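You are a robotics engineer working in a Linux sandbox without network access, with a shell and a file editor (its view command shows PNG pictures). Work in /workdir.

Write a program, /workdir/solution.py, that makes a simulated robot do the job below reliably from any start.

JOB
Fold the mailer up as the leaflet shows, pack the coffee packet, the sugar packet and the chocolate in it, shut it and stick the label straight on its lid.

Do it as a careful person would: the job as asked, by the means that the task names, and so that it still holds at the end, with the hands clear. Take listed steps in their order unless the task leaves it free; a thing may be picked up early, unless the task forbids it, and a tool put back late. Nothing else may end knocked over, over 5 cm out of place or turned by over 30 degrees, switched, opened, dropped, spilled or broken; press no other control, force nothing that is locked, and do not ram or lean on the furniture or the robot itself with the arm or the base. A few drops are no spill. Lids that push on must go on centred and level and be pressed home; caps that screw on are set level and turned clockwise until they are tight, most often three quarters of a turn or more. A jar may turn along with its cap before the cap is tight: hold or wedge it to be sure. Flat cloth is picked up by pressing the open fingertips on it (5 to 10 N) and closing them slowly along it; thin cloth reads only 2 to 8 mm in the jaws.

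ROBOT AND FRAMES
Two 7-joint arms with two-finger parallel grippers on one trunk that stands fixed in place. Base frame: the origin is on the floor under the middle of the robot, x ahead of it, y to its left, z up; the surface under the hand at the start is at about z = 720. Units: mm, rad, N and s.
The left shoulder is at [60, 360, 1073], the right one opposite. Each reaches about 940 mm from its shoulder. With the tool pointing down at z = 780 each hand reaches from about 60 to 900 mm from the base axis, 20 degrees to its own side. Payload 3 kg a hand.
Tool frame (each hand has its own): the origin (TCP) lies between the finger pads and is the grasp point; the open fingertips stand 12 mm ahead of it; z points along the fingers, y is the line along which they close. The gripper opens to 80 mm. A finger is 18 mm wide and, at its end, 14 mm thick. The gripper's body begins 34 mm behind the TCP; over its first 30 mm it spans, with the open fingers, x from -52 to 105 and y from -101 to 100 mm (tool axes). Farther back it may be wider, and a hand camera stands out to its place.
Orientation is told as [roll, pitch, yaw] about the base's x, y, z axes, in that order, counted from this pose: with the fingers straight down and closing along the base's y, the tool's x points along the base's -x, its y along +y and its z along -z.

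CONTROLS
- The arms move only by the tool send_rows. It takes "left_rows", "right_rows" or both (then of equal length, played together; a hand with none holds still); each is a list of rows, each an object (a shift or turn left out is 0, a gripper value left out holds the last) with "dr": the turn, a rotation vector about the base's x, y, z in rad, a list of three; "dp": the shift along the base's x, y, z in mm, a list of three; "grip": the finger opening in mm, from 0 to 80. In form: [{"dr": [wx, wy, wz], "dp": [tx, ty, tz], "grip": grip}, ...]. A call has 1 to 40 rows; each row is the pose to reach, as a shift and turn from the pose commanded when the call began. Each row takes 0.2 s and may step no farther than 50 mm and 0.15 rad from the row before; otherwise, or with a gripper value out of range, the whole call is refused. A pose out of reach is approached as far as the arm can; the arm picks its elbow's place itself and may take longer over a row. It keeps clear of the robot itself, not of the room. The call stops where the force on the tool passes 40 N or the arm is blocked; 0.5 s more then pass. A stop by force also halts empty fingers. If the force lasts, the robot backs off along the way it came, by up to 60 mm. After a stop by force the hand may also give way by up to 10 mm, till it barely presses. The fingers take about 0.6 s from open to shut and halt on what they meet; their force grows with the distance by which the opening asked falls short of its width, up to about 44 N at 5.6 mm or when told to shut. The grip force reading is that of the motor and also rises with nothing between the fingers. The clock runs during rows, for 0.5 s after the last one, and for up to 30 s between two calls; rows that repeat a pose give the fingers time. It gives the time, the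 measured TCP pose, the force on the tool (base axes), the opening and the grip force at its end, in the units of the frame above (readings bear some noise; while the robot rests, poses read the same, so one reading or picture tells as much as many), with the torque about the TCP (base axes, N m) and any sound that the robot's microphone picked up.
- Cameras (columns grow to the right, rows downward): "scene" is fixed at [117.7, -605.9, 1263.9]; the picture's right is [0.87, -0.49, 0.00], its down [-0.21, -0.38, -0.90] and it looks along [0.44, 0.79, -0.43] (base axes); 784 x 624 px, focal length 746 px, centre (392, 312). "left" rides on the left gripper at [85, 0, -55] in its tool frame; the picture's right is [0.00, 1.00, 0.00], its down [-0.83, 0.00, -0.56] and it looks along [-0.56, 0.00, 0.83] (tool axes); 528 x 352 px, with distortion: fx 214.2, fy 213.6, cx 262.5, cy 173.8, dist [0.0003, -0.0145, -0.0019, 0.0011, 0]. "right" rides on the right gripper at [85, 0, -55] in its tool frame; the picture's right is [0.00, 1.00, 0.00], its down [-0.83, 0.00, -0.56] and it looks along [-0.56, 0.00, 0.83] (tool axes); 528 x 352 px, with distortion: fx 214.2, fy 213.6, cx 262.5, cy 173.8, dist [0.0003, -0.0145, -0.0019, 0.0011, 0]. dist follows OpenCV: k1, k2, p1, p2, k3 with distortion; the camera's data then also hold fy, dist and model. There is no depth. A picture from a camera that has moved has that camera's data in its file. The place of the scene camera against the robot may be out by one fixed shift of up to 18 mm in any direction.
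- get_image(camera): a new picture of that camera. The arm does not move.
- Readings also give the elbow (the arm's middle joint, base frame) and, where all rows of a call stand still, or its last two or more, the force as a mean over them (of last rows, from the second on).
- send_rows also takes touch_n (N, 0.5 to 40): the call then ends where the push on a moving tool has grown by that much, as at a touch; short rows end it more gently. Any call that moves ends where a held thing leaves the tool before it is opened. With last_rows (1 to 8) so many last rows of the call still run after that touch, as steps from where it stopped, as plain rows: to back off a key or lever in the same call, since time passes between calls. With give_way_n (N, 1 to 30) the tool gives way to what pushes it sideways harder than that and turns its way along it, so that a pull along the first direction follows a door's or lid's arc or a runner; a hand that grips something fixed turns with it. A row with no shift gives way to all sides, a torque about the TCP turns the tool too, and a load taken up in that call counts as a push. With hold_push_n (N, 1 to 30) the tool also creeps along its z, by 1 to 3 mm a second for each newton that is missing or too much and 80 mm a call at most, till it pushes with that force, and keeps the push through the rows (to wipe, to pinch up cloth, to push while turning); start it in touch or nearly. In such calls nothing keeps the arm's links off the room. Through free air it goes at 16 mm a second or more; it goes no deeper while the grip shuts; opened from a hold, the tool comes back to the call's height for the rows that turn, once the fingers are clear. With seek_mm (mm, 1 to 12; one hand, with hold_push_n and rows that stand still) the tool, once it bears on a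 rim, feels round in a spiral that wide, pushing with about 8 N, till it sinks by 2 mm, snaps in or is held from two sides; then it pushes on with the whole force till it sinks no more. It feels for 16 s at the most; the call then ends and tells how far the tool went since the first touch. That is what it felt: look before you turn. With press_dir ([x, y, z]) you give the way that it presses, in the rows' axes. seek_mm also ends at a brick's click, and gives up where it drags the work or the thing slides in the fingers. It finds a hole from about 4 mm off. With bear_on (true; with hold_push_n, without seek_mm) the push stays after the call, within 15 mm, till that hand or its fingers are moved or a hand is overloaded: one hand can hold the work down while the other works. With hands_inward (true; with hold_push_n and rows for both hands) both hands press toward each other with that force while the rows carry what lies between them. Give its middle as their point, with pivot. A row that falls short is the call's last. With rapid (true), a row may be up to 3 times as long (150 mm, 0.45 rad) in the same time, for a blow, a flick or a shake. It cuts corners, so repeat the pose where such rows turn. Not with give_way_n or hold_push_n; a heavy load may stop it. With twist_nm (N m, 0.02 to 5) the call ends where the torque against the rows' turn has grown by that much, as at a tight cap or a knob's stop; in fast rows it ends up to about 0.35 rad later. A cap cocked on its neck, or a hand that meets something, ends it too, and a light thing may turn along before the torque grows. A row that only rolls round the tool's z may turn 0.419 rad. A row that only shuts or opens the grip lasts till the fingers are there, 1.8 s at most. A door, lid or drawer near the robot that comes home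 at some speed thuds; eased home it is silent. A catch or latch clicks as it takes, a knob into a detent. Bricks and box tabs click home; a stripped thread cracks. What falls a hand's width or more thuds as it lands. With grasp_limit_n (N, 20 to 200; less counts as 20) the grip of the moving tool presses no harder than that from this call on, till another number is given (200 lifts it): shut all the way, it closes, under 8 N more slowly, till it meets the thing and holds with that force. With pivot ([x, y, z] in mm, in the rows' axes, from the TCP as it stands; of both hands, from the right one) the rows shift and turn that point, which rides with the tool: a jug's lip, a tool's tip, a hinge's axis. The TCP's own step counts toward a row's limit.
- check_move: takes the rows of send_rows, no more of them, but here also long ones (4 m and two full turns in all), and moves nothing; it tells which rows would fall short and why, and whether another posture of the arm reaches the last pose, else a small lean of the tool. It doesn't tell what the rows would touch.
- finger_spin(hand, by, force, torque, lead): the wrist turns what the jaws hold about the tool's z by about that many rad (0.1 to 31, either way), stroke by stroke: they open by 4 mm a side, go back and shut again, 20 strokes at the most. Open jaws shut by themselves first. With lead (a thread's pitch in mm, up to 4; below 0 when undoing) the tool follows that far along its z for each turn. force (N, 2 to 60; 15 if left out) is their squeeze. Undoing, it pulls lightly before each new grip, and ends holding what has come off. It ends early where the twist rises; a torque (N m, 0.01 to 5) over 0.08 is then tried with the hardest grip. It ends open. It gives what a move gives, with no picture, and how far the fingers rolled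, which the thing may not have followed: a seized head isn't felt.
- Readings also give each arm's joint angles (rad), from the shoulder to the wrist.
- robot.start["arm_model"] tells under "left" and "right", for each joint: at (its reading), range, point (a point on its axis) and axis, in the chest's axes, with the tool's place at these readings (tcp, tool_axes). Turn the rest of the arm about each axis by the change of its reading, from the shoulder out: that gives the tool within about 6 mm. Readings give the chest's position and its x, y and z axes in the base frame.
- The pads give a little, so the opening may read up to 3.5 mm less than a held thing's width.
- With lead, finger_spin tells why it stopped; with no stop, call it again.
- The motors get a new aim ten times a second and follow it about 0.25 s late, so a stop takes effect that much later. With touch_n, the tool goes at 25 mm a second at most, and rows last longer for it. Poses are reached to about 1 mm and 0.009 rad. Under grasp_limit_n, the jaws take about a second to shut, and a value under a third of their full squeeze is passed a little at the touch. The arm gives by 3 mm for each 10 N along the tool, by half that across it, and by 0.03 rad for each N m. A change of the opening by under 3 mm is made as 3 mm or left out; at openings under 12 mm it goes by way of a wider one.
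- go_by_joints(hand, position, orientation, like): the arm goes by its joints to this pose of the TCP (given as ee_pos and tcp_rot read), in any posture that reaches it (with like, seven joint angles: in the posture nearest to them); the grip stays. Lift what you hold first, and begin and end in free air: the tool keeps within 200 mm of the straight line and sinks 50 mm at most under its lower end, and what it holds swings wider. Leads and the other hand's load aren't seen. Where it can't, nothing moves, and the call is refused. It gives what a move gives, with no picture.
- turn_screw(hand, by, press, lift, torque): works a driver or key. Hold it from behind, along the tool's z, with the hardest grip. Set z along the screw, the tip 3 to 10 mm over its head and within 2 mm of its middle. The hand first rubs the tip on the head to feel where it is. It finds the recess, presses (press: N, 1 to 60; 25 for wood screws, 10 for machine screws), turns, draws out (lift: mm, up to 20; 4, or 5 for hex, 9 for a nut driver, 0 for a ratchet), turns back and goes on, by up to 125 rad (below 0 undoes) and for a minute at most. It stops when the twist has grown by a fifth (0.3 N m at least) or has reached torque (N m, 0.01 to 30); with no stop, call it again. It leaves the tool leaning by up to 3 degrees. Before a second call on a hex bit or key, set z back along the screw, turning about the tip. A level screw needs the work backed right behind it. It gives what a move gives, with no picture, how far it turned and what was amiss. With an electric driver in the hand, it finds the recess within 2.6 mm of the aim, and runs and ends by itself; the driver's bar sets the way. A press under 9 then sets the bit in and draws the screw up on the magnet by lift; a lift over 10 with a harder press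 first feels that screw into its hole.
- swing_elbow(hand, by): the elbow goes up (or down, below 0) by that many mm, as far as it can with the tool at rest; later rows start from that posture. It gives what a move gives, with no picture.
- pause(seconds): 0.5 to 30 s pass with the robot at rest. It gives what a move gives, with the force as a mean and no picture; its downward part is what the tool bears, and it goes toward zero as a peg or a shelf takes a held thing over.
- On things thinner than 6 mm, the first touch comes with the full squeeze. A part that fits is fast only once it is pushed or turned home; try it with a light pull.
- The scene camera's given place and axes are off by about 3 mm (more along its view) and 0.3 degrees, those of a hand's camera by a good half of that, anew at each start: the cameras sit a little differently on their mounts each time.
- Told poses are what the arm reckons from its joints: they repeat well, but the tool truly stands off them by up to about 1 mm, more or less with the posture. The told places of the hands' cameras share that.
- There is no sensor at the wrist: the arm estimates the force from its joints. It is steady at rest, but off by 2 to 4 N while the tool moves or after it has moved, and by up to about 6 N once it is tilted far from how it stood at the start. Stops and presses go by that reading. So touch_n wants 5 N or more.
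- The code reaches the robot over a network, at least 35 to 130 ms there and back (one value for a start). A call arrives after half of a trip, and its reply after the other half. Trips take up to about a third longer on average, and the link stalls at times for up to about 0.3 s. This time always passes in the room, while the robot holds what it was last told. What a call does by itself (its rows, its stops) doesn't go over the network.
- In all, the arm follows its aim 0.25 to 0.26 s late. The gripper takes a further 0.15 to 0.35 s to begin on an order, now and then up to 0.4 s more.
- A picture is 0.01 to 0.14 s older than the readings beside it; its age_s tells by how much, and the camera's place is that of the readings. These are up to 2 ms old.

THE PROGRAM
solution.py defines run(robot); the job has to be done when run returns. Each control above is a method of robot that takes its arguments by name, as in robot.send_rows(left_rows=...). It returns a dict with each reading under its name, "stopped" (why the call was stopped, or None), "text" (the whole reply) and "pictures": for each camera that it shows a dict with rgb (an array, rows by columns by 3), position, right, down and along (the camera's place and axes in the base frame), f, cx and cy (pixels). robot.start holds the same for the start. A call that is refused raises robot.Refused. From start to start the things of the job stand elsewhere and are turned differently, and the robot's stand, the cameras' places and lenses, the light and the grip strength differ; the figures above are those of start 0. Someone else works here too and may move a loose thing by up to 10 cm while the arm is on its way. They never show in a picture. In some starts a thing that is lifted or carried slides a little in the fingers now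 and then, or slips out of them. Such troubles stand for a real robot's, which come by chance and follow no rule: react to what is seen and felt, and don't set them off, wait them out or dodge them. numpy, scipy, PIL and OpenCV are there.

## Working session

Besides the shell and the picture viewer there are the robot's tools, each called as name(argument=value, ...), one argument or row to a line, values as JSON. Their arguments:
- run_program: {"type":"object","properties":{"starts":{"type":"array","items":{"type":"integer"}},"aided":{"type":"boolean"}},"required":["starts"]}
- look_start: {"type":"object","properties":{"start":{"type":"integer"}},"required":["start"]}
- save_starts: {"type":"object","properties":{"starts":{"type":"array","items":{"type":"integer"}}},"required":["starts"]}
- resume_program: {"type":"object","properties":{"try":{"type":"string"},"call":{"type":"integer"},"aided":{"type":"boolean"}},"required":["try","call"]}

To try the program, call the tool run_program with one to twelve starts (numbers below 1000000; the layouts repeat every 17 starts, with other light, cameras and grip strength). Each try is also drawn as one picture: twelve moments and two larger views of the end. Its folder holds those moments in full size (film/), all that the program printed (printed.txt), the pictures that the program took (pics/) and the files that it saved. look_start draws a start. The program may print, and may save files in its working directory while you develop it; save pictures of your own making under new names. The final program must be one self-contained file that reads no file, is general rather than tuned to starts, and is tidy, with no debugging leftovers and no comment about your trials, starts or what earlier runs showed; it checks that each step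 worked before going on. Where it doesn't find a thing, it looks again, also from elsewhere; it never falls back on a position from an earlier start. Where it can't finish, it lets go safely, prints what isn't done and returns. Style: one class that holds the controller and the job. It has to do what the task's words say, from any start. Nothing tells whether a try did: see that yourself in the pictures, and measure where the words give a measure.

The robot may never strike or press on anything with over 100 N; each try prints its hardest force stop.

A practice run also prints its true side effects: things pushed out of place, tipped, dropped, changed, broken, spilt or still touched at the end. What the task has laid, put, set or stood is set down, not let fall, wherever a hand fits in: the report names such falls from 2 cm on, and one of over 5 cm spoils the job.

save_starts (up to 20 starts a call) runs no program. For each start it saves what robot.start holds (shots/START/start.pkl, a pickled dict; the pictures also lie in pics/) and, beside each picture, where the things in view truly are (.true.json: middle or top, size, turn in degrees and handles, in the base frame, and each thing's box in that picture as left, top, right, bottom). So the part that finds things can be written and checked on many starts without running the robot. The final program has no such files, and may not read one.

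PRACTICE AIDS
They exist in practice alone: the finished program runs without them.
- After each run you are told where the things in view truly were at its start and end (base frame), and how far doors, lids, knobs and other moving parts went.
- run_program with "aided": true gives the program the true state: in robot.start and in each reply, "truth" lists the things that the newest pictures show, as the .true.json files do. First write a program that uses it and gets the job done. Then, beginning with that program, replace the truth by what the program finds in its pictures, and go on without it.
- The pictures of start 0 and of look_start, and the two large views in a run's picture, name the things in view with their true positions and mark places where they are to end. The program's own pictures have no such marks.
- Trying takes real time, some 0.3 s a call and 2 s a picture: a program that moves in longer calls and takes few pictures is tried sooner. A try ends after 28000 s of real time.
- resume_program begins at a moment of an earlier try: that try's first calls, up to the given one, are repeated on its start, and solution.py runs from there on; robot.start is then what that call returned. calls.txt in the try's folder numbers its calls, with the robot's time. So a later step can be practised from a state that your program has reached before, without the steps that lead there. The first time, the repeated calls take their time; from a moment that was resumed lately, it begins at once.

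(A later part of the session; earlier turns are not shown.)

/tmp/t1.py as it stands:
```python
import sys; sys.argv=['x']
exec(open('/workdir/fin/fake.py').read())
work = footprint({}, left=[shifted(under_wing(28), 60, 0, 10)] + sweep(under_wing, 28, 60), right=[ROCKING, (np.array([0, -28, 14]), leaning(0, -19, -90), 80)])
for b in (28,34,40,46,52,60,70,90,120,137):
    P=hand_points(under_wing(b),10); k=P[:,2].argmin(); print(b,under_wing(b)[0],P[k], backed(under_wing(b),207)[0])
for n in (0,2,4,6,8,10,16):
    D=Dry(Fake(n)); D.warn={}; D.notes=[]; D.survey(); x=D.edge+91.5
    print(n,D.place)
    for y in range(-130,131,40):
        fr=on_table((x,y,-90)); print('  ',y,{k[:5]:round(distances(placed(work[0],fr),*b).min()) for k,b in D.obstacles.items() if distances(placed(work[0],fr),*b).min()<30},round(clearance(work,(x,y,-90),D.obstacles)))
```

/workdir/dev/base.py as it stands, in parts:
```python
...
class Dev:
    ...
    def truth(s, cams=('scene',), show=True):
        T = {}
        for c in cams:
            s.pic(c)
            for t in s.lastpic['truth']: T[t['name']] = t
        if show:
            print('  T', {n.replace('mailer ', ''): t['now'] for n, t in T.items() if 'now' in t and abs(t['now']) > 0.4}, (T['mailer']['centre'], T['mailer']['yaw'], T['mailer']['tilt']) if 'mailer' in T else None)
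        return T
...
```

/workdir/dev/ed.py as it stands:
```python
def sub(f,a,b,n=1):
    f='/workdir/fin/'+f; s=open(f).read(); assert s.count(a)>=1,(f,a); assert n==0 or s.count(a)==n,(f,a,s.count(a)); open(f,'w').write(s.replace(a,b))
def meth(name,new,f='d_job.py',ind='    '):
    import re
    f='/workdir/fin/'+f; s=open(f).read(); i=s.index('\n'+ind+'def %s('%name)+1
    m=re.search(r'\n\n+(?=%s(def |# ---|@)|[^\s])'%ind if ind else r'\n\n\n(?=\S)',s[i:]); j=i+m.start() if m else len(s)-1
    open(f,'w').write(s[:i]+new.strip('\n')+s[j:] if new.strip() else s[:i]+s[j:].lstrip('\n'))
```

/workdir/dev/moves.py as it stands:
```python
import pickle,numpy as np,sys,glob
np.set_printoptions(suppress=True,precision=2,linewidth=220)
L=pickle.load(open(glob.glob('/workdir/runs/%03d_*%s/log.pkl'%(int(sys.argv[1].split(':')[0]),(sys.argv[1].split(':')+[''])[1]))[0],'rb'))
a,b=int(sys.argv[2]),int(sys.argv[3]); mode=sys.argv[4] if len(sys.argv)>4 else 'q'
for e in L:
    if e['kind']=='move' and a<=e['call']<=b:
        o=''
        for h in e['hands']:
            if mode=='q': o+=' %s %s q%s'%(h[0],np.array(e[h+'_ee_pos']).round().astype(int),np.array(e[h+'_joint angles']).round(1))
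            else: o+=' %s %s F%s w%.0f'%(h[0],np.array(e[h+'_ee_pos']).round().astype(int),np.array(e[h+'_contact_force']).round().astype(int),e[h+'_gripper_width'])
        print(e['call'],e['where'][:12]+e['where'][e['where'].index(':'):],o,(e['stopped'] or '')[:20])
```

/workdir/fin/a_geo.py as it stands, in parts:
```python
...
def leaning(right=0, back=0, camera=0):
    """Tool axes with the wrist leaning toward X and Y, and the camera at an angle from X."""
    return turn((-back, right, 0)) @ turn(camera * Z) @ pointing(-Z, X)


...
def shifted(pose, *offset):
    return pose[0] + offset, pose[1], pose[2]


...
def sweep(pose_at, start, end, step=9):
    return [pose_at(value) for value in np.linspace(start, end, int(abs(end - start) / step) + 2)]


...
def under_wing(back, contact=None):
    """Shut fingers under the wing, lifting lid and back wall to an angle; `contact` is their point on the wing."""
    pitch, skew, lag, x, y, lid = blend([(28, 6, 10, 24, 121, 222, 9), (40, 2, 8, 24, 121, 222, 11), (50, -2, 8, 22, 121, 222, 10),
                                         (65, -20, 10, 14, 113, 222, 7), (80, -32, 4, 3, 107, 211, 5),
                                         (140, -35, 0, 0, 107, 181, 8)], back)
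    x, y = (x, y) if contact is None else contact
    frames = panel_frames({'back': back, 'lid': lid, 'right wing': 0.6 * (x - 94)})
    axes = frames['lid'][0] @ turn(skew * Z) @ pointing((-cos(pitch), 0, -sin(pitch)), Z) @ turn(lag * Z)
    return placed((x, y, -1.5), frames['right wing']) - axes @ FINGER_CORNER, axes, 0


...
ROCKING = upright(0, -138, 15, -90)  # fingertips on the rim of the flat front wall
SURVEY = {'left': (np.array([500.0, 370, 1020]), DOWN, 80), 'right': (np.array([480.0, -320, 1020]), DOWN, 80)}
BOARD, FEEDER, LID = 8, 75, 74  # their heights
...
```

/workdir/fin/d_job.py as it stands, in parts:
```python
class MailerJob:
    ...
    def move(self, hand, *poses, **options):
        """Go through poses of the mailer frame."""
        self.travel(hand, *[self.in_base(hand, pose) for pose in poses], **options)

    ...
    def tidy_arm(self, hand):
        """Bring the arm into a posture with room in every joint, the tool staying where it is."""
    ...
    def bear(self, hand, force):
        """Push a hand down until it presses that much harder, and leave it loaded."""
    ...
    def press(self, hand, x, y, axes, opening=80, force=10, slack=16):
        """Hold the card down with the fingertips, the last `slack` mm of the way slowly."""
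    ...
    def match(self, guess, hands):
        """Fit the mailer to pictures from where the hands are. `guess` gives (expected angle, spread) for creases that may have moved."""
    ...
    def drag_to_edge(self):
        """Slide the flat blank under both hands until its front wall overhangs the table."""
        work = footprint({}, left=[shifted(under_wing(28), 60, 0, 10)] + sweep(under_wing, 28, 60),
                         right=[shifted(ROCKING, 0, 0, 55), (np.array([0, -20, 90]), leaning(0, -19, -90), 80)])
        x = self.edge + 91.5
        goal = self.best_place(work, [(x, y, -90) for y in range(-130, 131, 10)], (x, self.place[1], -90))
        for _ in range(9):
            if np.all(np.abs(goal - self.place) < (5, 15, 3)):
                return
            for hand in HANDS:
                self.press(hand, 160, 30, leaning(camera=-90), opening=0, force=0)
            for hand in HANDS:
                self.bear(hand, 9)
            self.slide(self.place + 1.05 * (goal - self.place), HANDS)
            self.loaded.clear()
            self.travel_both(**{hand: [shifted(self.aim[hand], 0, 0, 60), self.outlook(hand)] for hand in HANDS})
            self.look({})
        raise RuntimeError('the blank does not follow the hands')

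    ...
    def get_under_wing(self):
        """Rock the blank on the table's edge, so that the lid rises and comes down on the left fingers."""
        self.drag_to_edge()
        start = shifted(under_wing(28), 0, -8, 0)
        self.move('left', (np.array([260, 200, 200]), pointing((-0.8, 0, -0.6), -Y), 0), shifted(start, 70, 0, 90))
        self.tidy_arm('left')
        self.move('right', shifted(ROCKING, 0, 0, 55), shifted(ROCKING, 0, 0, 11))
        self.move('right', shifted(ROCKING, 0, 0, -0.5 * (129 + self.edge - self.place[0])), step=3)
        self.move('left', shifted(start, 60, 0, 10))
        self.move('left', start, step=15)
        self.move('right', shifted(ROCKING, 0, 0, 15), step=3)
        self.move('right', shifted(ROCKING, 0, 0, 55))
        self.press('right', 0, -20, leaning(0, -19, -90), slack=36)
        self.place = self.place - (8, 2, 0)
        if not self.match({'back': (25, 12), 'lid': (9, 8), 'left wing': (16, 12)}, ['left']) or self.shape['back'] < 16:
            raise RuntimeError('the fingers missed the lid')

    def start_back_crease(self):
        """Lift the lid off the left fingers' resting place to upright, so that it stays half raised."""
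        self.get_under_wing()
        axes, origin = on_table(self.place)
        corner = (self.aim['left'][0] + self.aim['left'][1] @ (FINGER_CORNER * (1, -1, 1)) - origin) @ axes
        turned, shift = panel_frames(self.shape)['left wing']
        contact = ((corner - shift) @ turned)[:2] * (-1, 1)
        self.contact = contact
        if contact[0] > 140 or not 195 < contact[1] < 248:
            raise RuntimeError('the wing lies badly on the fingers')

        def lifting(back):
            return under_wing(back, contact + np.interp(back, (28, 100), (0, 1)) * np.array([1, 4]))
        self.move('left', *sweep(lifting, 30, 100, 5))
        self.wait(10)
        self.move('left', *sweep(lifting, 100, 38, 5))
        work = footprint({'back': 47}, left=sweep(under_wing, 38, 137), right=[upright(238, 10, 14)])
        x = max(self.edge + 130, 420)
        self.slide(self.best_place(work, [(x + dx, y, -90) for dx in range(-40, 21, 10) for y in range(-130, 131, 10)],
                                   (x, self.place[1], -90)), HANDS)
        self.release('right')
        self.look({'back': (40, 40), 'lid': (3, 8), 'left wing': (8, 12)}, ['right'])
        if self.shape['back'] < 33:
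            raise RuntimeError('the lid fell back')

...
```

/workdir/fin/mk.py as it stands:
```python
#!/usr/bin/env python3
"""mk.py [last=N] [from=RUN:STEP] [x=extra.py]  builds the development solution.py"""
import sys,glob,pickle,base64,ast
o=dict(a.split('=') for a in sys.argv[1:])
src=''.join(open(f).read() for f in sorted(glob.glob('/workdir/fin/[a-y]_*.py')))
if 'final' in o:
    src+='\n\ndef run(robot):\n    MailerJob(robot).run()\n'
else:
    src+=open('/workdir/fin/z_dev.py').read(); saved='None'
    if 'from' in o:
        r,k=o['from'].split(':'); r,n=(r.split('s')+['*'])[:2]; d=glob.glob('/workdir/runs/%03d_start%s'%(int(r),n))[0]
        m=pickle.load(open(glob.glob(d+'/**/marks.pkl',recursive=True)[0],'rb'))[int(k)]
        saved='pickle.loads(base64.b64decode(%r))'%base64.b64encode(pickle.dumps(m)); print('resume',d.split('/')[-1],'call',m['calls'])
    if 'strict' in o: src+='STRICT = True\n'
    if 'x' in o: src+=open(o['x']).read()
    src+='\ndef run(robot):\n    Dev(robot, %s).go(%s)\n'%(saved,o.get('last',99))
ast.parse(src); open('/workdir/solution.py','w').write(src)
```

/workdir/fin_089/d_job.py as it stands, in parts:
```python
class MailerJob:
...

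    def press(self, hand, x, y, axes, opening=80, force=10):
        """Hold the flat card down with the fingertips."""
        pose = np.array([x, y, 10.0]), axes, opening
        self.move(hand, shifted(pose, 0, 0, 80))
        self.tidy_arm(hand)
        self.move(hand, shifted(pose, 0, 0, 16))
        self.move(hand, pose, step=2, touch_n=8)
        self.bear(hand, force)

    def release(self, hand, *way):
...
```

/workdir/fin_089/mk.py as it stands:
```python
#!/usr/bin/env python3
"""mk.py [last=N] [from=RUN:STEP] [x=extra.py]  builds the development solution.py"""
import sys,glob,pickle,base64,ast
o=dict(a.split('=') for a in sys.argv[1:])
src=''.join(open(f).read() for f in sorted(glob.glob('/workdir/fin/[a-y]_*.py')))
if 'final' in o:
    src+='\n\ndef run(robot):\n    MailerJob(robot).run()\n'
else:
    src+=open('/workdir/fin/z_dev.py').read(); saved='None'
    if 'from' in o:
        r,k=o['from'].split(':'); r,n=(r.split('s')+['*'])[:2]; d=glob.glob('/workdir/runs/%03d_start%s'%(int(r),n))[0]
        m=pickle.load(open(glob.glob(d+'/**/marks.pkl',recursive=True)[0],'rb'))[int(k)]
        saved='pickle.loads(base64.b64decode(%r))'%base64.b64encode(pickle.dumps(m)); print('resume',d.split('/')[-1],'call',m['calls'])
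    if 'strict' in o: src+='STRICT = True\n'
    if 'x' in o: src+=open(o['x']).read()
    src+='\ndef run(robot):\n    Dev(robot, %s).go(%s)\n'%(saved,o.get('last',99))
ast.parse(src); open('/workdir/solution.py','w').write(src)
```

run_program(
  starts=[0,1,4,5,6],
  aided=true,
)

```text
start 0: the program ran to its end; ended at 271 s after 142 calls; force stops 0; side effects: none; picture: runs/094_start0/film.png
truly, at the start (base frame, mm): mailer middle [459.0, 109.0, 721.0], turned -54.0 degrees; coffee packet middle [476.0, 484.0, 738.0], turned -85.0 degrees; mailer inside top [462.0, 111.0, 723.0], turned -54.0 degrees; sugar packet middle [564.0, 487.0, 737.0], turned -90.0 degrees; chocolate middle [652.0, 490.0, 736.0], turned -86.0 degrees; label middle [600.0, -202.0, 795.0], turned -71.0 degrees; mailer front wall middle [373.0, 48.0, 721.0], turned to 0.0 degrees (shut 90.0, open 0.0); mailer left back ear middle [464.0, 281.0, 721.0], turned to 0.0 degrees (shut 90.0, open 0.0); mailer left lid wing middle [557.0, 333.0, 721.0], turned to 0.0 degrees (shut 90.0, open 0.0); mailer right front ear middle [454.0, -62.0, 721.0], turned to -0.0 degrees (shut 90.0, open 0.0); order board middle [571.0, 487.0, 735.0], turned -88.0 degrees; mailer left inner wall middle [328.0, 291.0, 721.0], turned to 0.0 degrees (shut 90.0, open 0.0); mailer right outer wall middle [543.0, -9.0, 721.0], turned to 0.0 degrees (shut 90.0, open 0.0); mailer left wall top middle [351.0, 259.0, 721.0], turned to 0.0 degrees (shut 90.0, open 0.0); mailer left outer wall middle [374.0, 227.0, 721.0], turned to 0.0 degrees (shut 90.0, open 0.0); mailer left front ear middle [294.0, 159.0, 721.0], turned to -0.0 degrees (shut 90.0, open 0.0)
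truly, at the end (base frame, mm): mailer middle [358.0, 117.0, 721.0], turned -74.0 degrees; coffee packet middle [476.0, 484.0, 738.0], turned -85.0 degrees; mailer inside top [362.0, 118.0, 723.0], turned -74.0 degrees; sugar packet middle [564.0, 487.0, 737.0], turned -90.0 degrees; chocolate middle [652.0, 490.0, 736.0], turned -86.0 degrees; label middle [600.0, -202.0, 795.0], turned -71.0 degrees; mailer left lid wing middle [401.0, 259.0, 862.0], turned to 1.5 degrees (shut 90.0, open 0.0); mailer right lid wing middle [471.0, 20.0, 862.0], turned to 0.0 degrees (shut 90.0, open 0.0); mailer tuck flap middle [444.0, 142.0, 961.0], turned to -0.4 degrees (shut 90.0, open 0.0); mailer lid middle [437.0, 140.0, 861.0], turned to 1.4 degrees (shut 90.0, open 0.0); mailer left back ear middle [394.0, 269.0, 756.0], turned to -7.6 degrees (shut 90.0, open 0.0); mailer right back ear middle [470.0, 8.0, 756.0], turned to -7.6 degrees (shut 90.0, open 0.0); mailer right inner wall middle [421.0, -98.0, 722.0], turned to 0.1 degrees (shut 90.0, open 0.0); mailer right wall top middle [410.0, -60.0, 722.0], turned to -0.1 degrees (shut 90.0, open 0.0); mailer right outer wall middle [398.0, -22.0, 722.0], turned to 0.0 degrees (shut 90.0, open 0.0); mailer left wall top middle [306.0, 295.0, 722.0], turned to 0.1 degrees (shut 90.0, open 0.0)
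truly, parts that move: mailer front wall turns from 90 (shut) to 0 (open) degrees: 0 at the start, -5.4 to 4.8 on the way, 0.8 at the end; mailer left back ear turns from 90 (shut) to 0 (open) degrees: 0 at the start, -18.8 to 0 on the way, -7.6 at the end; mailer left lid wing turns from 90 (shut) to 0 (open) degrees: 0 at the start, 0 to 14.6 on the way, 1.5 at the end; mailer right front ear turns from 90 (shut) to 0 (open) degrees: -0 at the start, -0 to 3.8 on the way, 1 at the end; mailer left inner wall turns from 90 (shut) to 0 (open) degrees: 0 at the start, 0 to 0 on the way, -0 at the end; mailer right outer wall turns from 90 (shut) to 0 (open) degrees: 0 at the start, 0 to 0.4 on the way, 0 at the end; mailer left wall top turns from 90 (shut) to 0 (open) degrees: 0 at the start, 0 to 0.1 on the way, 0.1 at the end; mailer left outer wall turns from 90 (shut) to 0 (open) degrees: 0 at the start, 0 to 0 on the way, 0 at the end
 get_under_wing c90 [379 105 -90] e[ 4.4 -0.8 -0.2] q0.69 back=31(22) lid=1(7) LW=12(15)
DONE

start 1: the program ran to its end; ended at 103 s after 71 calls; force stops 0; side effects: parcel is still touched; parcel left dust is still touched; picture: runs/094_start1/film.png
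truly, at the start (base frame, mm): mailer middle [502.0, -48.0, 721.0], turned -85.0 degrees; coffee packet middle [771.0, 347.0, 738.0], turned 82.0 degrees; mailer inside top [506.0, -48.0, 723.0], turned -85.0 degrees; sugar packet middle [685.0, 363.0, 737.0], turned 77.0 degrees; chocolate middle [599.0, 380.0, 736.0], turned 81.0 degrees; label middle [669.0, -373.0, 795.0], turned -108.0 degrees; mailer left inner wall middle [484.0, 175.0, 721.0], turned to 0.0 degrees (shut 90.0, open 0.0); mailer left wall top middle [487.0, 136.0, 721.0], turned to 0.0 degrees (shut 90.0, open 0.0); order board middle [678.0, 365.0, 735.0], turned 79.0 degrees; mailer right back ear middle [617.0, -176.0, 721.0], turned to 0.0 degrees (shut 90.0, open 0.0); mailer left back ear middle [595.0, 96.0, 721.0], turned to 0.0 degrees (shut 90.0, open 0.0); mailer left outer wall middle [490.0, 96.0, 721.0], turned to 0.0 degrees (shut 90.0, open 0.0); mailer right wall top middle [517.0, -233.0, 721.0], turned to 0.0 degrees (shut 90.0, open 0.0); mailer right outer wall middle [514.0, -193.0, 721.0], turned to 0.0 degrees (shut 90.0, open 0.0); mailer right inner wall middle [520.0, -272.0, 721.0], turned to 0.0 degrees (shut 90.0, open 0.0); mailer right lid wing middle [722.0, -156.0, 721.0], turned to 0.0 degrees (shut 90.0, open 0.0)
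truly, at the end (base frame, mm): mailer middle [425.0, -53.0, 730.0], turned -91.0 degrees; coffee packet middle [771.0, 347.0, 738.0], turned 82.0 degrees; mailer inside top [428.0, -53.0, 732.0], turned -91.0 degrees; sugar packet middle [685.0, 363.0, 737.0], turned 77.0 degrees; label middle [669.0, -373.0, 795.0], turned -108.0 degrees; mailer left lid wing middle [619.0, 68.0, 806.0], turned to 14.6 degrees (shut 90.0, open 0.0); mailer front wall middle [320.0, -51.0, 721.0], turned to 4.6 degrees (shut 90.0, open 0.0); mailer back wall middle [527.0, -54.0, 753.0], turned to 15.5 degrees (shut 90.0, open 0.0); mailer left back ear middle [528.0, 82.0, 752.0], turned to 0.0 degrees (shut 90.0, open 0.0); mailer lid middle [620.0, -55.0, 799.0], turned to 6.3 degrees (shut 90.0, open 0.0); mailer left outer wall middle [427.0, 92.0, 731.0], turned to -0.1 degrees (shut 90.0, open 0.0); mailer right outer wall middle [422.0, -198.0, 731.0], turned to 0.3 degrees (shut 90.0, open 0.0); mailer tuck flap middle [708.0, -57.0, 847.0], turned to -0.0 degrees (shut 90.0, open 0.0); mailer left front ear middle [323.0, 85.0, 721.0], turned to 0.0 degrees (shut 90.0, open 0.0); mailer right front ear middle [319.0, -187.0, 721.0], turned to 1.3 degrees (shut 90.0, open 0.0); mailer right back ear middle [524.0, -190.0, 752.0], turned to 0.0 degrees (shut 90.0, open 0.0)
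truly, parts that move: mailer left inner wall turns from 90 (shut) to 0 (open) degrees: 0 at the start, 0 to 0 on the way, -0 at the end; mailer left wall top turns from 90 (shut) to 0 (open) degrees: 0 at the start, 0 to 0.1 on the way, 0.1 at the end; mailer right back ear turns from 90 (shut) to 0 (open) degrees: 0 at the start, 0 to 0 on the way, 0 at the end; mailer left back ear turns from 90 (shut) to 0 (open) degrees: 0 at the start, 0 to 0 on the way, 0 at the end; mailer left outer wall turns from 90 (shut) to 0 (open) degrees: 0 at the start, -0.1 to 0 on the way, -0.1 at the end; mailer right wall top turns from 90 (shut) to 0 (open) degrees: 0 at the start, 0 to 0.1 on the way, 0.1 at the end; mailer right outer wall turns from 90 (shut) to 0 (open) degrees: 0 at the start, 0 to 0.7 on the way, 0.3 at the end; mailer right inner wall turns from 90 (shut) to 0 (open) degrees: 0 at the start, 0 to 0 on the way, 0 at the end
 get_under_wing c68 [427 -52 -90] e[2.7 0.6 1.1] q0.00 back=0(15) lid=0(6) LW=0(15)
  TROUBLE c68 the fingers missed the lid [('raise_back_wall', 1105), ('start_back_crease', 1552), ('start_back_crease', 1079), ('get_under_wing', 1075)]
FAIL #1 'the fingers missed the lid' [('attempt', 1569), ('attempt', 860), ('loud_step', 1561)]

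start 4: the program ran to its end; ended at 166 s after 97 calls; force stops 2, the hardest at 49 N; side effects: parcel left front ear is still touched; parcel left dust is still touched; parcel right inner is still touched; parcel flap is still touched; parcel right dust is still touched; picture: runs/094_start4/film.png
truly, at the start (base frame, mm): mailer middle [374.0, -87.0, 721.0], turned -97.0 degrees; coffee packet middle [441.0, 300.0, 738.0], turned -96.0 degrees; mailer inside top [377.0, -87.0, 723.0], turned -97.0 degrees; sugar packet middle [528.0, 286.0, 737.0], turned -101.0 degrees; chocolate middle [615.0, 272.0, 736.0], turned -97.0 degrees; label middle [495.0, -445.0, 795.0], turned -94.0 degrees; order board middle [535.0, 285.0, 735.0], turned -99.0 degrees; mailer right lid wing middle [567.0, -236.0, 721.0], turned to 0.0 degrees (shut 90.0, open 0.0); mailer left inner wall middle [401.0, 136.0, 721.0], turned to 0.0 degrees (shut 90.0, open 0.0); mailer tuck flap middle [681.0, -124.0, 721.0], turned to -0.0 degrees (shut 90.0, open 0.0); mailer left wall top middle [396.0, 97.0, 721.0], turned to 0.0 degrees (shut 90.0, open 0.0); mailer lid middle [581.0, -112.0, 721.0], turned to 0.0 degrees (shut 90.0, open 0.0); mailer leaflet middle [902.0, -129.0, 853.0], turned -90.0 degrees; mailer left outer wall middle [391.0, 57.0, 721.0], turned to 0.0 degrees (shut 90.0, open 0.0); mailer left back ear middle [494.0, 36.0, 721.0], turned to 0.0 degrees (shut 90.0, open 0.0); mailer right back ear middle [460.0, -235.0, 721.0], turned to 0.0 degrees (shut 90.0, open 0.0)
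truly, at the end (base frame, mm): mailer middle [322.0, -59.0, 729.0], turned -79.0 degrees; mailer inside top [326.0, -59.0, 730.0], turned -79.0 degrees; chocolate middle [615.0, 272.0, 736.0], turned -97.0 degrees; label middle [495.0, -445.0, 795.0], turned -94.0 degrees; mailer right inner wall middle [366.0, -278.0, 723.0], turned to 3.6 degrees (shut 90.0, open 0.0); mailer left lid wing middle [285.0, 67.0, 832.0], turned to 6.7 degrees (shut 90.0, open 0.0); mailer right wall top middle [358.0, -240.0, 725.0], turned to 2.1 degrees (shut 90.0, open 0.0); mailer left back ear middle [339.0, 84.0, 746.0], turned to -7.3 degrees (shut 90.0, open 0.0); mailer right outer wall middle [350.0, -201.0, 731.0], turned to -12.0 degrees (shut 90.0, open 0.0); mailer lid middle [313.0, -54.0, 840.0], turned to -30.8 degrees (shut 90.0, open 0.0); mailer left outer wall middle [294.0, 83.0, 721.0], turned to 3.8 degrees (shut 90.0, open 0.0); mailer right back ear middle [392.0, -182.0, 763.0], turned to -6.9 degrees (shut 90.0, open 0.0); mailer back wall middle [362.0, -50.0, 752.0], turned to 139.4 degrees (shut 90.0, open 0.0); mailer right front ear middle [247.0, -213.0, 738.0], turned to 1.0 degrees (shut 90.0, open 0.0); mailer tuck flap middle [285.0, -53.0, 936.0], turned to -7.8 degrees (shut 90.0, open 0.0); mailer left inner wall middle [278.0, 160.0, 722.0], turned to -0.0 degrees (shut 90.0, open 0.0)
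truly, parts that move: mailer right lid wing turns from 90 (shut) to 0 (open) degrees: 0 at the start, 0 to 0 on the way, 0 at the end; mailer left inner wall turns from 90 (shut) to 0 (open) degrees: 0 at the start, 0 to 0 on the way, -0 at the end; mailer tuck flap turns from 90 (shut) to 0 (open) degrees: -0 at the start, -7.8 to -0 on the way, -7.8 at the end; mailer left wall top turns from 90 (shut) to 0 (open) degrees: 0 at the start, 0 to 0.2 on the way, 0.2 at the end; mailer lid turns from 90 (shut) to 0 (open) degrees: 0 at the start, -30.8 to 6.9 on the way, -30.8 at the end; mailer left outer wall turns from 90 (shut) to 0 (open) degrees: 0 at the start, 0 to 3.8 on the way, 3.8 at the end; mailer left back ear turns from 90 (shut) to 0 (open) degrees: 0 at the start, -7.3 to 0 on the way, -7.3 at the end; mailer right back ear turns from 90 (shut) to 0 (open) degrees: 0 at the start, -6.9 to 0 on the way, -6.9 at the end
   RESUME c92 stopped in row 25 (right hand): the force on the tool passed its limit
   LEANT c93 right forear  21 N raise_back_wall:1111
   LEANT c93 right forear  21 N raise_back_wall:1111
  TROUBLE c93 stopped in row 3 (left hand): the force on the tool passed its limit at 49 N (the readings are from after the  [('raise_back_wall', 1111)]
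FAIL #1 'stopped in row 3 (left hand): the force on the tool passed its limit at 49 N (the readings are from after the stop); the commanded pose is now the me [('attempt', 1569), ('attempt', 860), ('loud_step', 1561)]

start 5: the program ran to its end; ended at 148 s after 94 calls; force stops 0; side effects: parcel is still touched; picture: runs/094_start5/film.png
truly, at the start (base frame, mm): mailer middle [503.0, -68.0, 721.0], turned -60.0 degrees; coffee packet middle [572.0, 337.0, 738.0], turned -99.0 degrees; mailer inside top [506.0, -66.0, 723.0], turned -60.0 degrees; sugar packet middle [658.0, 319.0, 737.0], turned -104.0 degrees; chocolate middle [744.0, 301.0, 736.0], turned -100.0 degrees; label middle [669.0, -431.0, 795.0], turned -122.0 degrees; mailer right wall top middle [597.0, -227.0, 721.0], turned to 0.0 degrees (shut 90.0, open 0.0); mailer right outer wall middle [576.0, -193.0, 721.0], turned to 0.0 degrees (shut 90.0, open 0.0); mailer right inner wall middle [616.0, -261.0, 721.0], turned to 0.0 degrees (shut 90.0, open 0.0); mailer right front ear middle [482.0, -238.0, 721.0], turned to -0.0 degrees (shut 90.0, open 0.0); mailer right back ear middle [662.0, -132.0, 721.0], turned to 0.0 degrees (shut 90.0, open 0.0); mailer front wall middle [412.0, -121.0, 721.0], turned to 0.0 degrees (shut 90.0, open 0.0); label feeder middle [691.0, -445.0, 757.0], turned -122.0 degrees; mailer back wall middle [594.0, -14.0, 721.0], turned to -0.0 degrees (shut 90.0, open 0.0); mailer right lid wing middle [747.0, -69.0, 721.0], turned to 0.0 degrees (shut 90.0, open 0.0); order board middle [665.0, 318.0, 735.0], turned -102.0 degrees
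truly, at the end (base frame, mm): mailer middle [432.0, -86.0, 721.0], turned -97.0 degrees; coffee packet middle [572.0, 337.0, 738.0], turned -99.0 degrees; mailer inside top [436.0, -87.0, 723.0], turned -97.0 degrees; sugar packet middle [658.0, 319.0, 737.0], turned -104.0 degrees; chocolate middle [744.0, 301.0, 736.0], turned -100.0 degrees; label middle [669.0, -431.0, 795.0], turned -122.0 degrees; mailer front wall middle [328.0, -74.0, 722.0], turned to 1.1 degrees (shut 90.0, open 0.0); mailer left lid wing middle [656.0, 12.0, 722.0], turned to 1.0 degrees (shut 90.0, open 0.0); mailer left back ear middle [552.0, 36.0, 722.0], turned to 0.0 degrees (shut 90.0, open 0.0); mailer back wall middle [537.0, -99.0, 721.0], turned to -0.0 degrees (shut 90.0, open 0.0); mailer left outer wall middle [450.0, 58.0, 722.0], turned to 0.0 degrees (shut 90.0, open 0.0); mailer left front ear middle [346.0, 62.0, 723.0], turned to 0.7 degrees (shut 90.0, open 0.0); mailer right outer wall middle [415.0, -230.0, 721.0], turned to -0.0 degrees (shut 90.0, open 0.0); mailer right front ear middle [312.0, -209.0, 723.0], turned to 1.1 degrees (shut 90.0, open 0.0); mailer left wall top middle [455.0, 97.0, 722.0], turned to 0.1 degrees (shut 90.0, open 0.0); mailer right back ear middle [519.0, -234.0, 722.0], turned to 0.0 degrees (shut 90.0, open 0.0)
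truly, parts that move: mailer right wall top turns from 90 (shut) to 0 (open) degrees: 0 at the start, 0 to 0.1 on the way, 0.1 at the end; mailer right outer wall turns from 90 (shut) to 0 (open) degrees: 0 at the start, -0.1 to 1 on the way, -0 at the end; mailer right inner wall turns from 90 (shut) to 0 (open) degrees: 0 at the start, 0 to 0 on the way, -0 at the end; mailer right front ear turns from 90 (shut) to 0 (open) degrees: -0 at the start, -0 to 1.6 on the way, 1.1 at the end; mailer right back ear turns from 90 (shut) to 0 (open) degrees: 0 at the start, 0 to 0 on the way, 0 at the end; mailer front wall turns from 90 (shut) to 0 (open) degrees: 0 at the start, -6.4 to 1.1 on the way, 1.1 at the end; mailer back wall turns from 90 (shut) to 0 (open) degrees: -0 at the start, -2.4 to -0 on the way, -0 at the end; mailer right lid wing turns from 90 (shut) to 0 (open) degrees: 0 at the start, 0 to 0 on the way, 0 at the end
 get_under_wing c91 [426 -73 -89] e[-6.2 13.5  7.8] q0.00 back=0 LW=0
  TROUBLE c91 the fingers missed the lid [('raise_back_wall', 1105), ('start_back_crease', 1552), ('start_back_crease', 1079), ('get_under_wing', 1075)]
FAIL #1 'the fingers missed the lid' [('attempt', 1569), ('attempt', 860), ('loud_step', 1561)]

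start 6: the program ran to its end; ended at 157 s after 97 calls; force stops 0; side effects: parcel is still touched; parcel left dust is still touched; picture: runs/094_start6/film.png
truly, at the start (base frame, mm): mailer middle [405.0, -47.0, 721.0], turned -94.0 degrees; coffee packet middle [448.0, 310.0, 738.0], turned -84.0 degrees; mailer inside top [409.0, -47.0, 723.0], turned -94.0 degrees; sugar packet middle [536.0, 315.0, 737.0], turned -89.0 degrees; chocolate middle [624.0, 319.0, 736.0], turned -85.0 degrees; label middle [581.0, -387.0, 795.0], turned -119.0 degrees; order board middle [543.0, 315.0, 735.0], turned -87.0 degrees; mailer left inner wall middle [422.0, 177.0, 721.0], turned to 0.0 degrees (shut 90.0, open 0.0); mailer right lid wing middle [606.0, -187.0, 721.0], turned to 0.0 degrees (shut 90.0, open 0.0); mailer right back ear middle [499.0, -190.0, 721.0], turned to 0.0 degrees (shut 90.0, open 0.0); mailer lid middle [614.0, -62.0, 721.0], turned to 0.0 degrees (shut 90.0, open 0.0); mailer left wall top middle [419.0, 138.0, 721.0], turned to 0.0 degrees (shut 90.0, open 0.0); mailer back wall middle [511.0, -55.0, 721.0], turned to -0.0 degrees (shut 90.0, open 0.0); mailer tuck flap middle [714.0, -70.0, 721.0], turned to -0.0 degrees (shut 90.0, open 0.0); mailer left outer wall middle [416.0, 98.0, 721.0], turned to 0.0 degrees (shut 90.0, open 0.0); mailer left back ear middle [519.0, 81.0, 721.0], turned to 0.0 degrees (shut 90.0, open 0.0)
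truly, at the end (base frame, mm): mailer middle [319.0, -55.0, 731.0], turned -91.0 degrees; coffee packet middle [448.0, 310.0, 738.0], turned -84.0 degrees; mailer inside top [323.0, -55.0, 733.0], turned -91.0 degrees; sugar packet middle [536.0, 315.0, 737.0], turned -89.0 degrees; chocolate middle [624.0, 319.0, 736.0], turned -85.0 degrees; label middle [581.0, -387.0, 795.0], turned -119.0 degrees; mailer left lid wing middle [515.0, 66.0, 806.0], turned to 14.0 degrees (shut 90.0, open 0.0); mailer front wall middle [215.0, -53.0, 719.0], turned to 2.3 degrees (shut 90.0, open 0.0); mailer back wall middle [422.0, -57.0, 754.0], turned to 14.4 degrees (shut 90.0, open 0.0); mailer left back ear middle [423.0, 80.0, 753.0], turned to 0.0 degrees (shut 90.0, open 0.0); mailer left outer wall middle [322.0, 90.0, 732.0], turned to -0.0 degrees (shut 90.0, open 0.0); mailer lid middle [515.0, -58.0, 799.0], turned to 6.2 degrees (shut 90.0, open 0.0); mailer right outer wall middle [317.0, -200.0, 731.0], turned to 0.4 degrees (shut 90.0, open 0.0); mailer tuck flap middle [604.0, -60.0, 846.0], turned to -0.0 degrees (shut 90.0, open 0.0); mailer left front ear middle [218.0, 83.0, 720.0], turned to 0.0 degrees (shut 90.0, open 0.0); mailer right front ear middle [213.0, -189.0, 720.0], turned to 1.3 degrees (shut 90.0, open 0.0)
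truly, parts that move: mailer left inner wall turns from 90 (shut) to 0 (open) degrees: 0 at the start, 0 to 0 on the way, -0 at the end; mailer right lid wing turns from 90 (shut) to 0 (open) degrees: 0 at the start, 0 to 0 on the way, 0 at the end; mailer right back ear turns from 90 (shut) to 0 (open) degrees: 0 at the start, 0 to 0 on the way, 0 at the end; mailer lid turns from 90 (shut) to 0 (open) degrees: 0 at the start, 0 to 6.2 on the way, 6.2 at the end; mailer left wall top turns from 90 (shut) to 0 (open) degrees: 0 at the start, 0 to 0.2 on the way, 0.2 at the end; mailer back wall turns from 90 (shut) to 0 (open) degrees: -0 at the start, -1.3 to 14.4 on the way, 14.4 at the end; mailer tuck flap turns from 90 (shut) to 0 (open) degrees: -0 at the start, -0 to -0 on the way, -0 at the end; mailer left outer wall turns from 90 (shut) to 0 (open) degrees: 0 at the start, 0 to 0 on the way, -0 at the end
 get_under_wing c94 [324 -51 -90] e[5.2 3.3 0.5] q0.00 back=0(14) lid=0(6) LW=0(14)
  TROUBLE c94 the fingers missed the lid [('raise_back_wall', 1105), ('start_back_crease', 1552), ('start_back_crease', 1079), ('get_under_wing', 1075)]
FAIL #1 'the fingers missed the lid' [('attempt', 1569), ('attempt', 860), ('loud_step', 1561)]
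```

```bash
cd /workdir/dev; export OMP_NUM_THREADS=1 OPENBLAS_NUM_THREADS=1; for s in 0 1 4 5 6; do echo == $s; sed -n '/#1 /,$p' ../runs/094_start$s/dev.txt | cut -c1-150; done; python moves.py 94:t1 50 68 f; python moves.py 94:t5 72 91 f; python moves.py 94:t4 52 94 f;  python moves.py 94:t4 84 94 q
```

```text
== 0
#1 c16
 drag_to_edge c42 [397 107 -84] e[ 0.2  1.6 -0.1] q0.95 
 drag_to_edge c66 [386 109 -89] e[ 0.5  1.8 -0.2] q0.95 
 get_under_wing c90 [379 105 -90] e[ 4.4 -0.8 -0.2] q0.69 back=31(22) lid=1(7) LW=12(15)
 start_back_cre c101 [383 117 -87] e[-0.2  1.3 -0.2] q0.87 back=43 LW=6(1)
 contact [128.7 218.8]
 raise_back_wal c116 [379 118 -84] e[ 0.4  0.7 -0.2] q0.80 back=136
 raise_back_wal c124 [368 119 -80] e[ 0.8  1.3 -0.4] q0.85 back=131
 back_wall_stan c142 [358 119 -74] e[ 0.3  2.  -0.2] q0.89 back=84
DONE
== 1
#1 c17
 drag_to_edge c46 [435 -50 -90] e[-1.1 -0.2  0. ] q0.95 
 get_under_wing c68 [427 -52 -90] e[2.7 0.6 1.1] q0.00 back=0(15) lid=0(6) LW=0(15)
 contact None
  TROUBLE c68 the fingers missed the lid [('raise_back_wall', 1105), ('start_back_crease', 1552), ('start_back_crease', 1079), ('get_under_wing', 1075
FAIL #1 'the fingers missed the lid' [('attempt', 1569), ('attempt', 860), ('loud_step', 1561)]
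== 4
#1 c16
 drag_to_edge c44 [334 -61 -91] e[-0.4 -0.1 -0.1] q0.95 
 get_under_wing c71 [324 -64 -92] e[ 4.   1.5 -0.6] q0.71 back=31(23) lid=2(7) LW=12
 start_back_cre c86 [329 -64 -87] e[-0.9 -0.4 -0.1] q0.89 back=42 LW=3
 contact [130.2 220.1]
   RESUME c92 stopped in row 25 (right hand): the force on the tool passed its limit
   LEANT c93 right forear  21 N raise_back_wall:1111
   LEANT c93 right forear  21 N raise_back_wall:1111
  TROUBLE c93 stopped in row 3 (left hand): the force on the tool passed its limit at 49 N (the readings are from after the  [('raise_back_wall', 1111
FAIL #1 'stopped in row 3 (left hand): the force on the tool passed its limit at 49 N (the readings are from after the stop); the commanded pose is no
== 5
#1 c17
 drag_to_edge c43 [443 -72 -86] e[-0.6  0.7 -0. ] q0.95 
 drag_to_edge c70 [434 -71 -89] e[-0.5  0.2  0.1] q0.95 
 get_under_wing c91 [426 -73 -89] e[-6.2 13.5  7.8] q0.00 back=0 LW=0
 contact None
  TROUBLE c91 the fingers missed the lid [('raise_back_wall', 1105), ('start_back_crease', 1552), ('start_back_crease', 1079), ('get_under_wing', 1075
FAIL #1 'the fingers missed the lid' [('attempt', 1569), ('attempt', 860), ('loud_step', 1561)]
== 6
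#1 c15
 drag_to_edge c42 [336 -50 -91] e[ 0.1  1.3 -0. ] q0.95 
 drag_to_edge c70 [332 -49 -90] e[ 0.   1.1 -0.1] q0.95 
 get_under_wing c94 [324 -51 -90] e[5.2 3.3 0.5] q0.00 back=0(14) lid=0(6) LW=0(14)
 contact None
  TROUBLE c94 the fingers missed the lid [('raise_back_wall', 1105), ('start_back_crease', 1552), ('start_back_crease', 1079), ('get_under_wing', 1075
FAIL #1 'the fingers missed the lid' [('attempt', 1569), ('attempt', 860), ('loud_step', 1561)]
50 get_under_wi:1066  r [296 -50 746] F[ 3  1 -1] w80 
51 get_under_wi:1067  r [298 -51 720] F[-1  0  4] w80 
52 get_under_wi:1068  l [636 143 815] F[-1  3  2] w0 
53 get_under_wi:1069  l [638  83 804] F[0 5 2] w0 
54 get_under_wi:1070  r [297 -51 749] F[ 1  3 -2] w80 
55 get_under_wi:1071  r [297 -52 790] F[-1 -1 -2] w80 
56 get_under_wi:1072  r [415 -50 809] F[ 1  1 -2] w80 
60 get_under_wi:1072  r [414 -49 767] F[ 1  2 -1] w80 
61 get_under_wi:1072  r [416 -51 752] F[0 0 2] w80 stopped in row 10 (r
62 get_under_wi:1072  r [416 -51 750] F[1 0 6] w80 
63 get_under_wi:1072  r [416 -51 749] F[ 2 -2  8] w80 
64 get_under_wi:1072  r [416 -51 747] F[1 1 7] w80 
65 get_under_wi:1072  r [416 -51 746] F[ 1 -1  8] w80 
66 get_under_wi:1072  r [416 -51 745] F[ 2 -1  9] w80 
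77 get_under_wi:1066  r [296 -73 745] F[0 2 3] w80 
78 get_under_wi:1067  r [297 -73 720] F[-1  0  5] w80 
79 get_under_wi:1068  l [634 124 815] F[-1  2  1] w0 
80 get_under_wi:1069  l [634  64 805] F[-3  3  0] w0 
81 get_under_wi:1070  r [295 -73 748] F[ 0 -1 -1] w80 
82 get_under_wi:1071  r [296 -73 790] F[0 1 0] w80 
83 get_under_wi:1072  r [415 -71 811] F[-2  1  0] w80 
87 get_under_wi:1072  r [414 -71 766] F[-3  0  0] w80 
88 get_under_wi:1072  r [414 -71 737] F[0 0 1] w80 stopped in row 17 (r
89 get_under_wi:1072  r [414 -71 737] F[ 0 -2  9] w80 
52 get_under_wi:1067  r [198 -59 719] F[-1 -2  5] w79 
53 get_under_wi:1068  l [539 128 815] F[ 3 -2  2] w0 
54 get_under_wi:1069  l [539  69 805] F[ 3 -3  2] w0 
55 get_under_wi:1070  r [195 -60 749] F[-1  0  0] w80 
56 get_under_wi:1071  r [196 -59 790] F[-2  0  0] w80 
57 get_under_wi:1072  r [316 -62 810] F[-1  1  0] w80 
61 get_under_wi:1072  r [314 -61 766] F[0 0 0] w80 
62 get_under_wi:1072  r [314 -61 750] F[-2  0  4] w80 stopped in row 12 (r
63 get_under_wi:1072  r [314 -61 748] F[ 0 -1  9] w80 
64 get_under_wi:1072  r [315 -61 746] F[ 0 -1 10] w80 
65 get_under_wi:1072  r [315 -61 745] F[ 1 -2 10] w80 
66 get_under_wi:1072  r [315 -61 744] F[ 0 -2 11] w80 
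67 get_under_wi:1072  r [315 -61 743] F[ 2 -2 11] w80 
68 get_under_wi:1072  r [315 -61 741] F[ 2 -1 10] w80 
69 get_under_wi:1072  r [315 -60 740] F[ 2 -1 10] w80 
72 start_back_c:1090  l [362  70 886] F[ 4 -4  2] w0 
74 start_back_c:1091  l [362  70 886] F[ 4 -4  3] w0 r [314 -61 738] F[-1  1  2] w80 
75 start_back_c:1092  l [517  69 832] F[ 3 -3  3] w0 
76 slide:829:829  l [577  80 833] F[ 3 -2  3] w0 r [380 -58 738] F[-2  0  3] w80 
77 start_back_c:1097  r [380 -58 738] F[-2  0  4] w80 
78 start_back_c:1097  r [380 -58 801] F[-1  0  0] w80 
79 start_back_c:1097  r [ 420 -275 1011] F[0 1 0] w80 
87 raise_back_w:1110  r [ 350 -302  811] F[ 1 -1  0] w80 
89 raise_back_w:1110  r [ 351 -302  746] F[ 0 -1 -1] w80 
90 raise_back_w:1110  r [ 350 -302  735] F[-1 -1  1] w80 stopped in row 8 (ri
91 raise_back_w:1110  r [ 350 -302  735] F[-2  0 16] w80 
93 raise_back_w:1111  r [ 350 -301  737] F[1 2 5] w79 l [315  52 826] F[8 1 6] w0 stopped in row 3 (le
93 raise_back_w:1111  l [315  52 826] F[8 1 6] w0 stopped in row 3 (le
87 raise_back_w:1110  r [ 350 -302  811] q[ 0.8 -0.  -0.6  3.  -0.   0.1 -1.4] 
89 raise_back_w:1110  r [ 351 -302  746] q[ 0.1  0.4  0.3  2.9  0.8 -0.1 -2. ] 
90 raise_back_w:1110  r [ 350 -302  735] q[ 0.   0.4  0.3  2.9  0.8 -0.2 -2. ] stopped in row 8 (ri
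91 raise_back_w:1110  r [ 350 -302  735] q[ 0.   0.4  0.3  2.9  0.8 -0.2 -2. ] 
93 raise_back_w:1111  r [ 350 -301  737] q[ 0.1  0.4  0.3  2.9  0.8 -0.2 -2. ] l [315  52 826] q[-0.7  0.7  1.2  2.7  1.3  0.4 -2.1] stopped in row 3 (le
93 raise_back_w:1111  l [315  52 826] q[-0.7  0.7  1.2  2.7  1.3  0.4 -2.1] stopped in row 3 (le
```

```bash
cd /workdir/fin; export OMP_NUM_THREADS=1 OPENBLAS_NUM_THREADS=1; PYTHONPATH=/workdir/dev python - <<'E'
from ed import *
sub('a_geo.py',"[(28, 6, 10, 24, 121, 222, 9), (40, 2, 8, 24, 121, 222, 11)","[(22, 9, 10, 20, 121, 222, 8), (40, 2, 8, 24, 121, 222, 11)")
sub('a_geo.py',"SURVEY = {","ON_BASE = np.array([0, -20, 12.0]), leaning(0, -19, -90), 80  # fingertips pressed on the base, clear of the rising lid\nSURVEY = {")
meth('press','''    def press(self, hand, x, y, axes, opening=80, force=10):
        """Hold the flat card down with the fingertips."""
        pose = np.array([x, y, 10.0]), axes, opening
        self.move(hand, shifted(pose, 0, 0, 80))
        self.tidy_arm(hand)
        self.move(hand, shifted(pose, 0, 0, 16))
        self.move(hand, pose, step=2, touch_n=8)
        self.bear(hand, force)
''')
sub('d_job.py',"[shifted(under_wing(28), 60, 0, 10)] + sweep(under_wing, 28, 60)","[shifted(under_wing(22), 60, 0, 10)] + sweep(under_wing, 22, 60)")
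sub('d_job.py',"(np.array([0, -20, 90]), leaning(0, -19, -90), 80)]","shifted(ON_BASE, 0, 0, 60)]")
sub('d_job.py',"start = shifted(under_wing(28), 0, -8, 0)","start = shifted(under_wing(22), 0, -10, 0)")
sub('d_job.py',"-0.5 * (129 + self.edge","-0.6 * (129 + self.edge")
sub('d_job.py',"""        self.press('right', 0, -20, leaning(0, -19, -90), slack=36)
        self.place = self.place - (8, 2, 0)
        if not self.match({'back': (25, 12), 'lid': (9, 8), 'left wing': (16, 12)}, ['left']) or self.shape['back'] < 16:""","""        self.move('right', shifted(ON_BASE, 0, 0, 70))
        self.tidy_arm('right')
        self.move('right', shifted(ON_BASE, 0, 0, 32))
        self.loaded.add('right')
        self.move('right', ON_BASE, step=2.5)
        self.place = self.place - (10, 2, 0)
        if not self.match({'back': (21, 8), 'lid': (8, 5), 'left wing': (15, 10)}, ['left']) or self.shape['back'] < 13:""")
sub('d_job.py',"np.interp(back, (28, 100), (0, 1))","np.interp(back, (22, 100), (0, 1))")
sub('d_job.py',"sweep(lifting, 30, 100, 5)","sweep(lifting, 25, 100, 5)")
sub('d_job.py',"x = max(self.edge + 130, 420)","x = max(self.edge + 130, 435)")
sub('d_job.py',"for dx in range(-40, 21, 10)","for dx in range(-30, 11, 10)")
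E
./mk.py strict=1 last=2; sed -i 's/under_wing(28)/under_wing(22)/; s/for b in (28,/for b in (22,28,/' /tmp/t1.py; python /tmp/t1.py | head -5; (LAST=2 python fake.py 0 1 2 3 4 5 6 7 8 > /tmp/f1.txt 2>&1 &  LAST=2 python fake.py 9 10 11 12 13 14 15 16 > /tmp/f2.txt 2>&1; wait); sleep 3; cat /tmp/f1.txt /tmp/f2.txt | grep -v "DONE\|{}"; python - <<'E'
import sys; sys.path.insert(0,'/workdir/dev'); import cam
for n in range(17):
    T=cam.truth(n); print(n,[round(v) for v in T['mailer']['centre'][:2]],[(round(T[k]['centre'][0]),round(T[k]['centre'][1]),round(T[k]['yaw'])) for k in T if 'leaflet' in k], [k for k in T if not any(w in k for w in ('mailer','packet','chocolate','label','board'))])
E
```

```text
22 [132.6 219.6  70. ] [190.8 214.   23.9] [334.  234.2 115.8]
28 [132.4 210.8  85.8] [182.2 124.3  34.6] [335.2 223.  125. ]
34 [132.1 200.4 100.4] [180.9 119.7  39.7] [336.1 211.9 133.3]
40 [131.7 188.4 113.9] [179.7 114.7  44.2] [336.6 200.9 140.8]
46 [131.1 177.1 125.1] [179.7 113.3  46.7] [336.1 194.3 148.3]
0 2s 160 101 rock[369, 108, -92] bw[425, 130, -90] r[481, 120, -90]:21 
1 2s 156 100 rock[417, -52, -90] bw[469, -50, -90] l[469, -20, -90]:26 
2 2s 158 98 rock[421, 66, -91] bw[462, 70, -90] r[472, 30, -90]:49 
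3 2s 156 98 rock[418, 28, -89] bw[469, 60, -90] r[469, 30, -90]:46 
4 2s 156 100 rock[318, -71, -90] bw[405, -50, -90] l[470, -70, -85]:21 
    {'get_under_wing:1067r W': 285, 'raise_back_wall:1115r C': 7, 'raise_back_wall:1117r C': 7, 'raise_back_wall:1131r C': 7, 'raise_back_wall:1133r C': 7}
5 2s 159 101 rock[417, -72, -92] bw[469, -70, -90] l[469, -30, -90]:41 
6 4s 158 101 rock[315, -52, -90] bw[415, -50, -90] l[450, -40, -95]:8 
    {'get_under_wing:1067r W': 297}
7 1s 155 100 rock[418, -53, -90] bw[469, -50, -90] l[469, -30, -90]:22 
8 1s 157 99 rock[418, -54, -89] bw[470, -50, -90] l[470, -30, -90]:27 
9 2s 159 100 rock[369, -95, -90] bw[435, -10, -90] l[470, 30, -90]:29 
    {'get_under_wing:1067r W': 297}
10 2s 156 97 rock[420, 28, -90] bw[472, 50, -90] r[472, 20, -90]:52 
11 2s 158 101 rock[388, -57, -90] bw[440, -60, -90] l[470, 10, -90]:22 
12 2s 155 99 rock[369, 98, -90] bw[435, 130, -90] r[480, 110, -90]:23 
13 2s 156 99 rock[374, 28, -90] bw[435, 60, -90] r[475, 40, -90]:21 
14 2s 158 101 rock[352, -64, -90] bw[435, -60, -90] l[450, -10, -90]:22 
15 2s 158 95 rock[320, 87, -90] bw[435, 110, -90] r[460, 60, -95]:21 
16 1s 159 99 rock[318, 38, -89] bw[435, 70, -90] r[470, 60, -90]:27 
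0 [459, 109] [] []
1 [502, -48] [] []
2 [490, 107] [] []
3 [484, 26] [] []
4 [374, -87] [(902, -129, -90)] []
5 [503, -68] [] []
6 [405, -47] [] []
7 [485, -36] [] []
8 [511, -18] [] []
9 [429, -23] [] []
10 [502, 31] [] []
11 [468, 56] [] []
12 [410, 99] [] []
13 [437, 31] [] []
14 [456, -27] [] []
15 [400, 102] [(882, 87, -90)] []
16 [402, 37] [] []
```

```bash
cd /workdir/fin; ./mk.py
```

```text
(no output)
```

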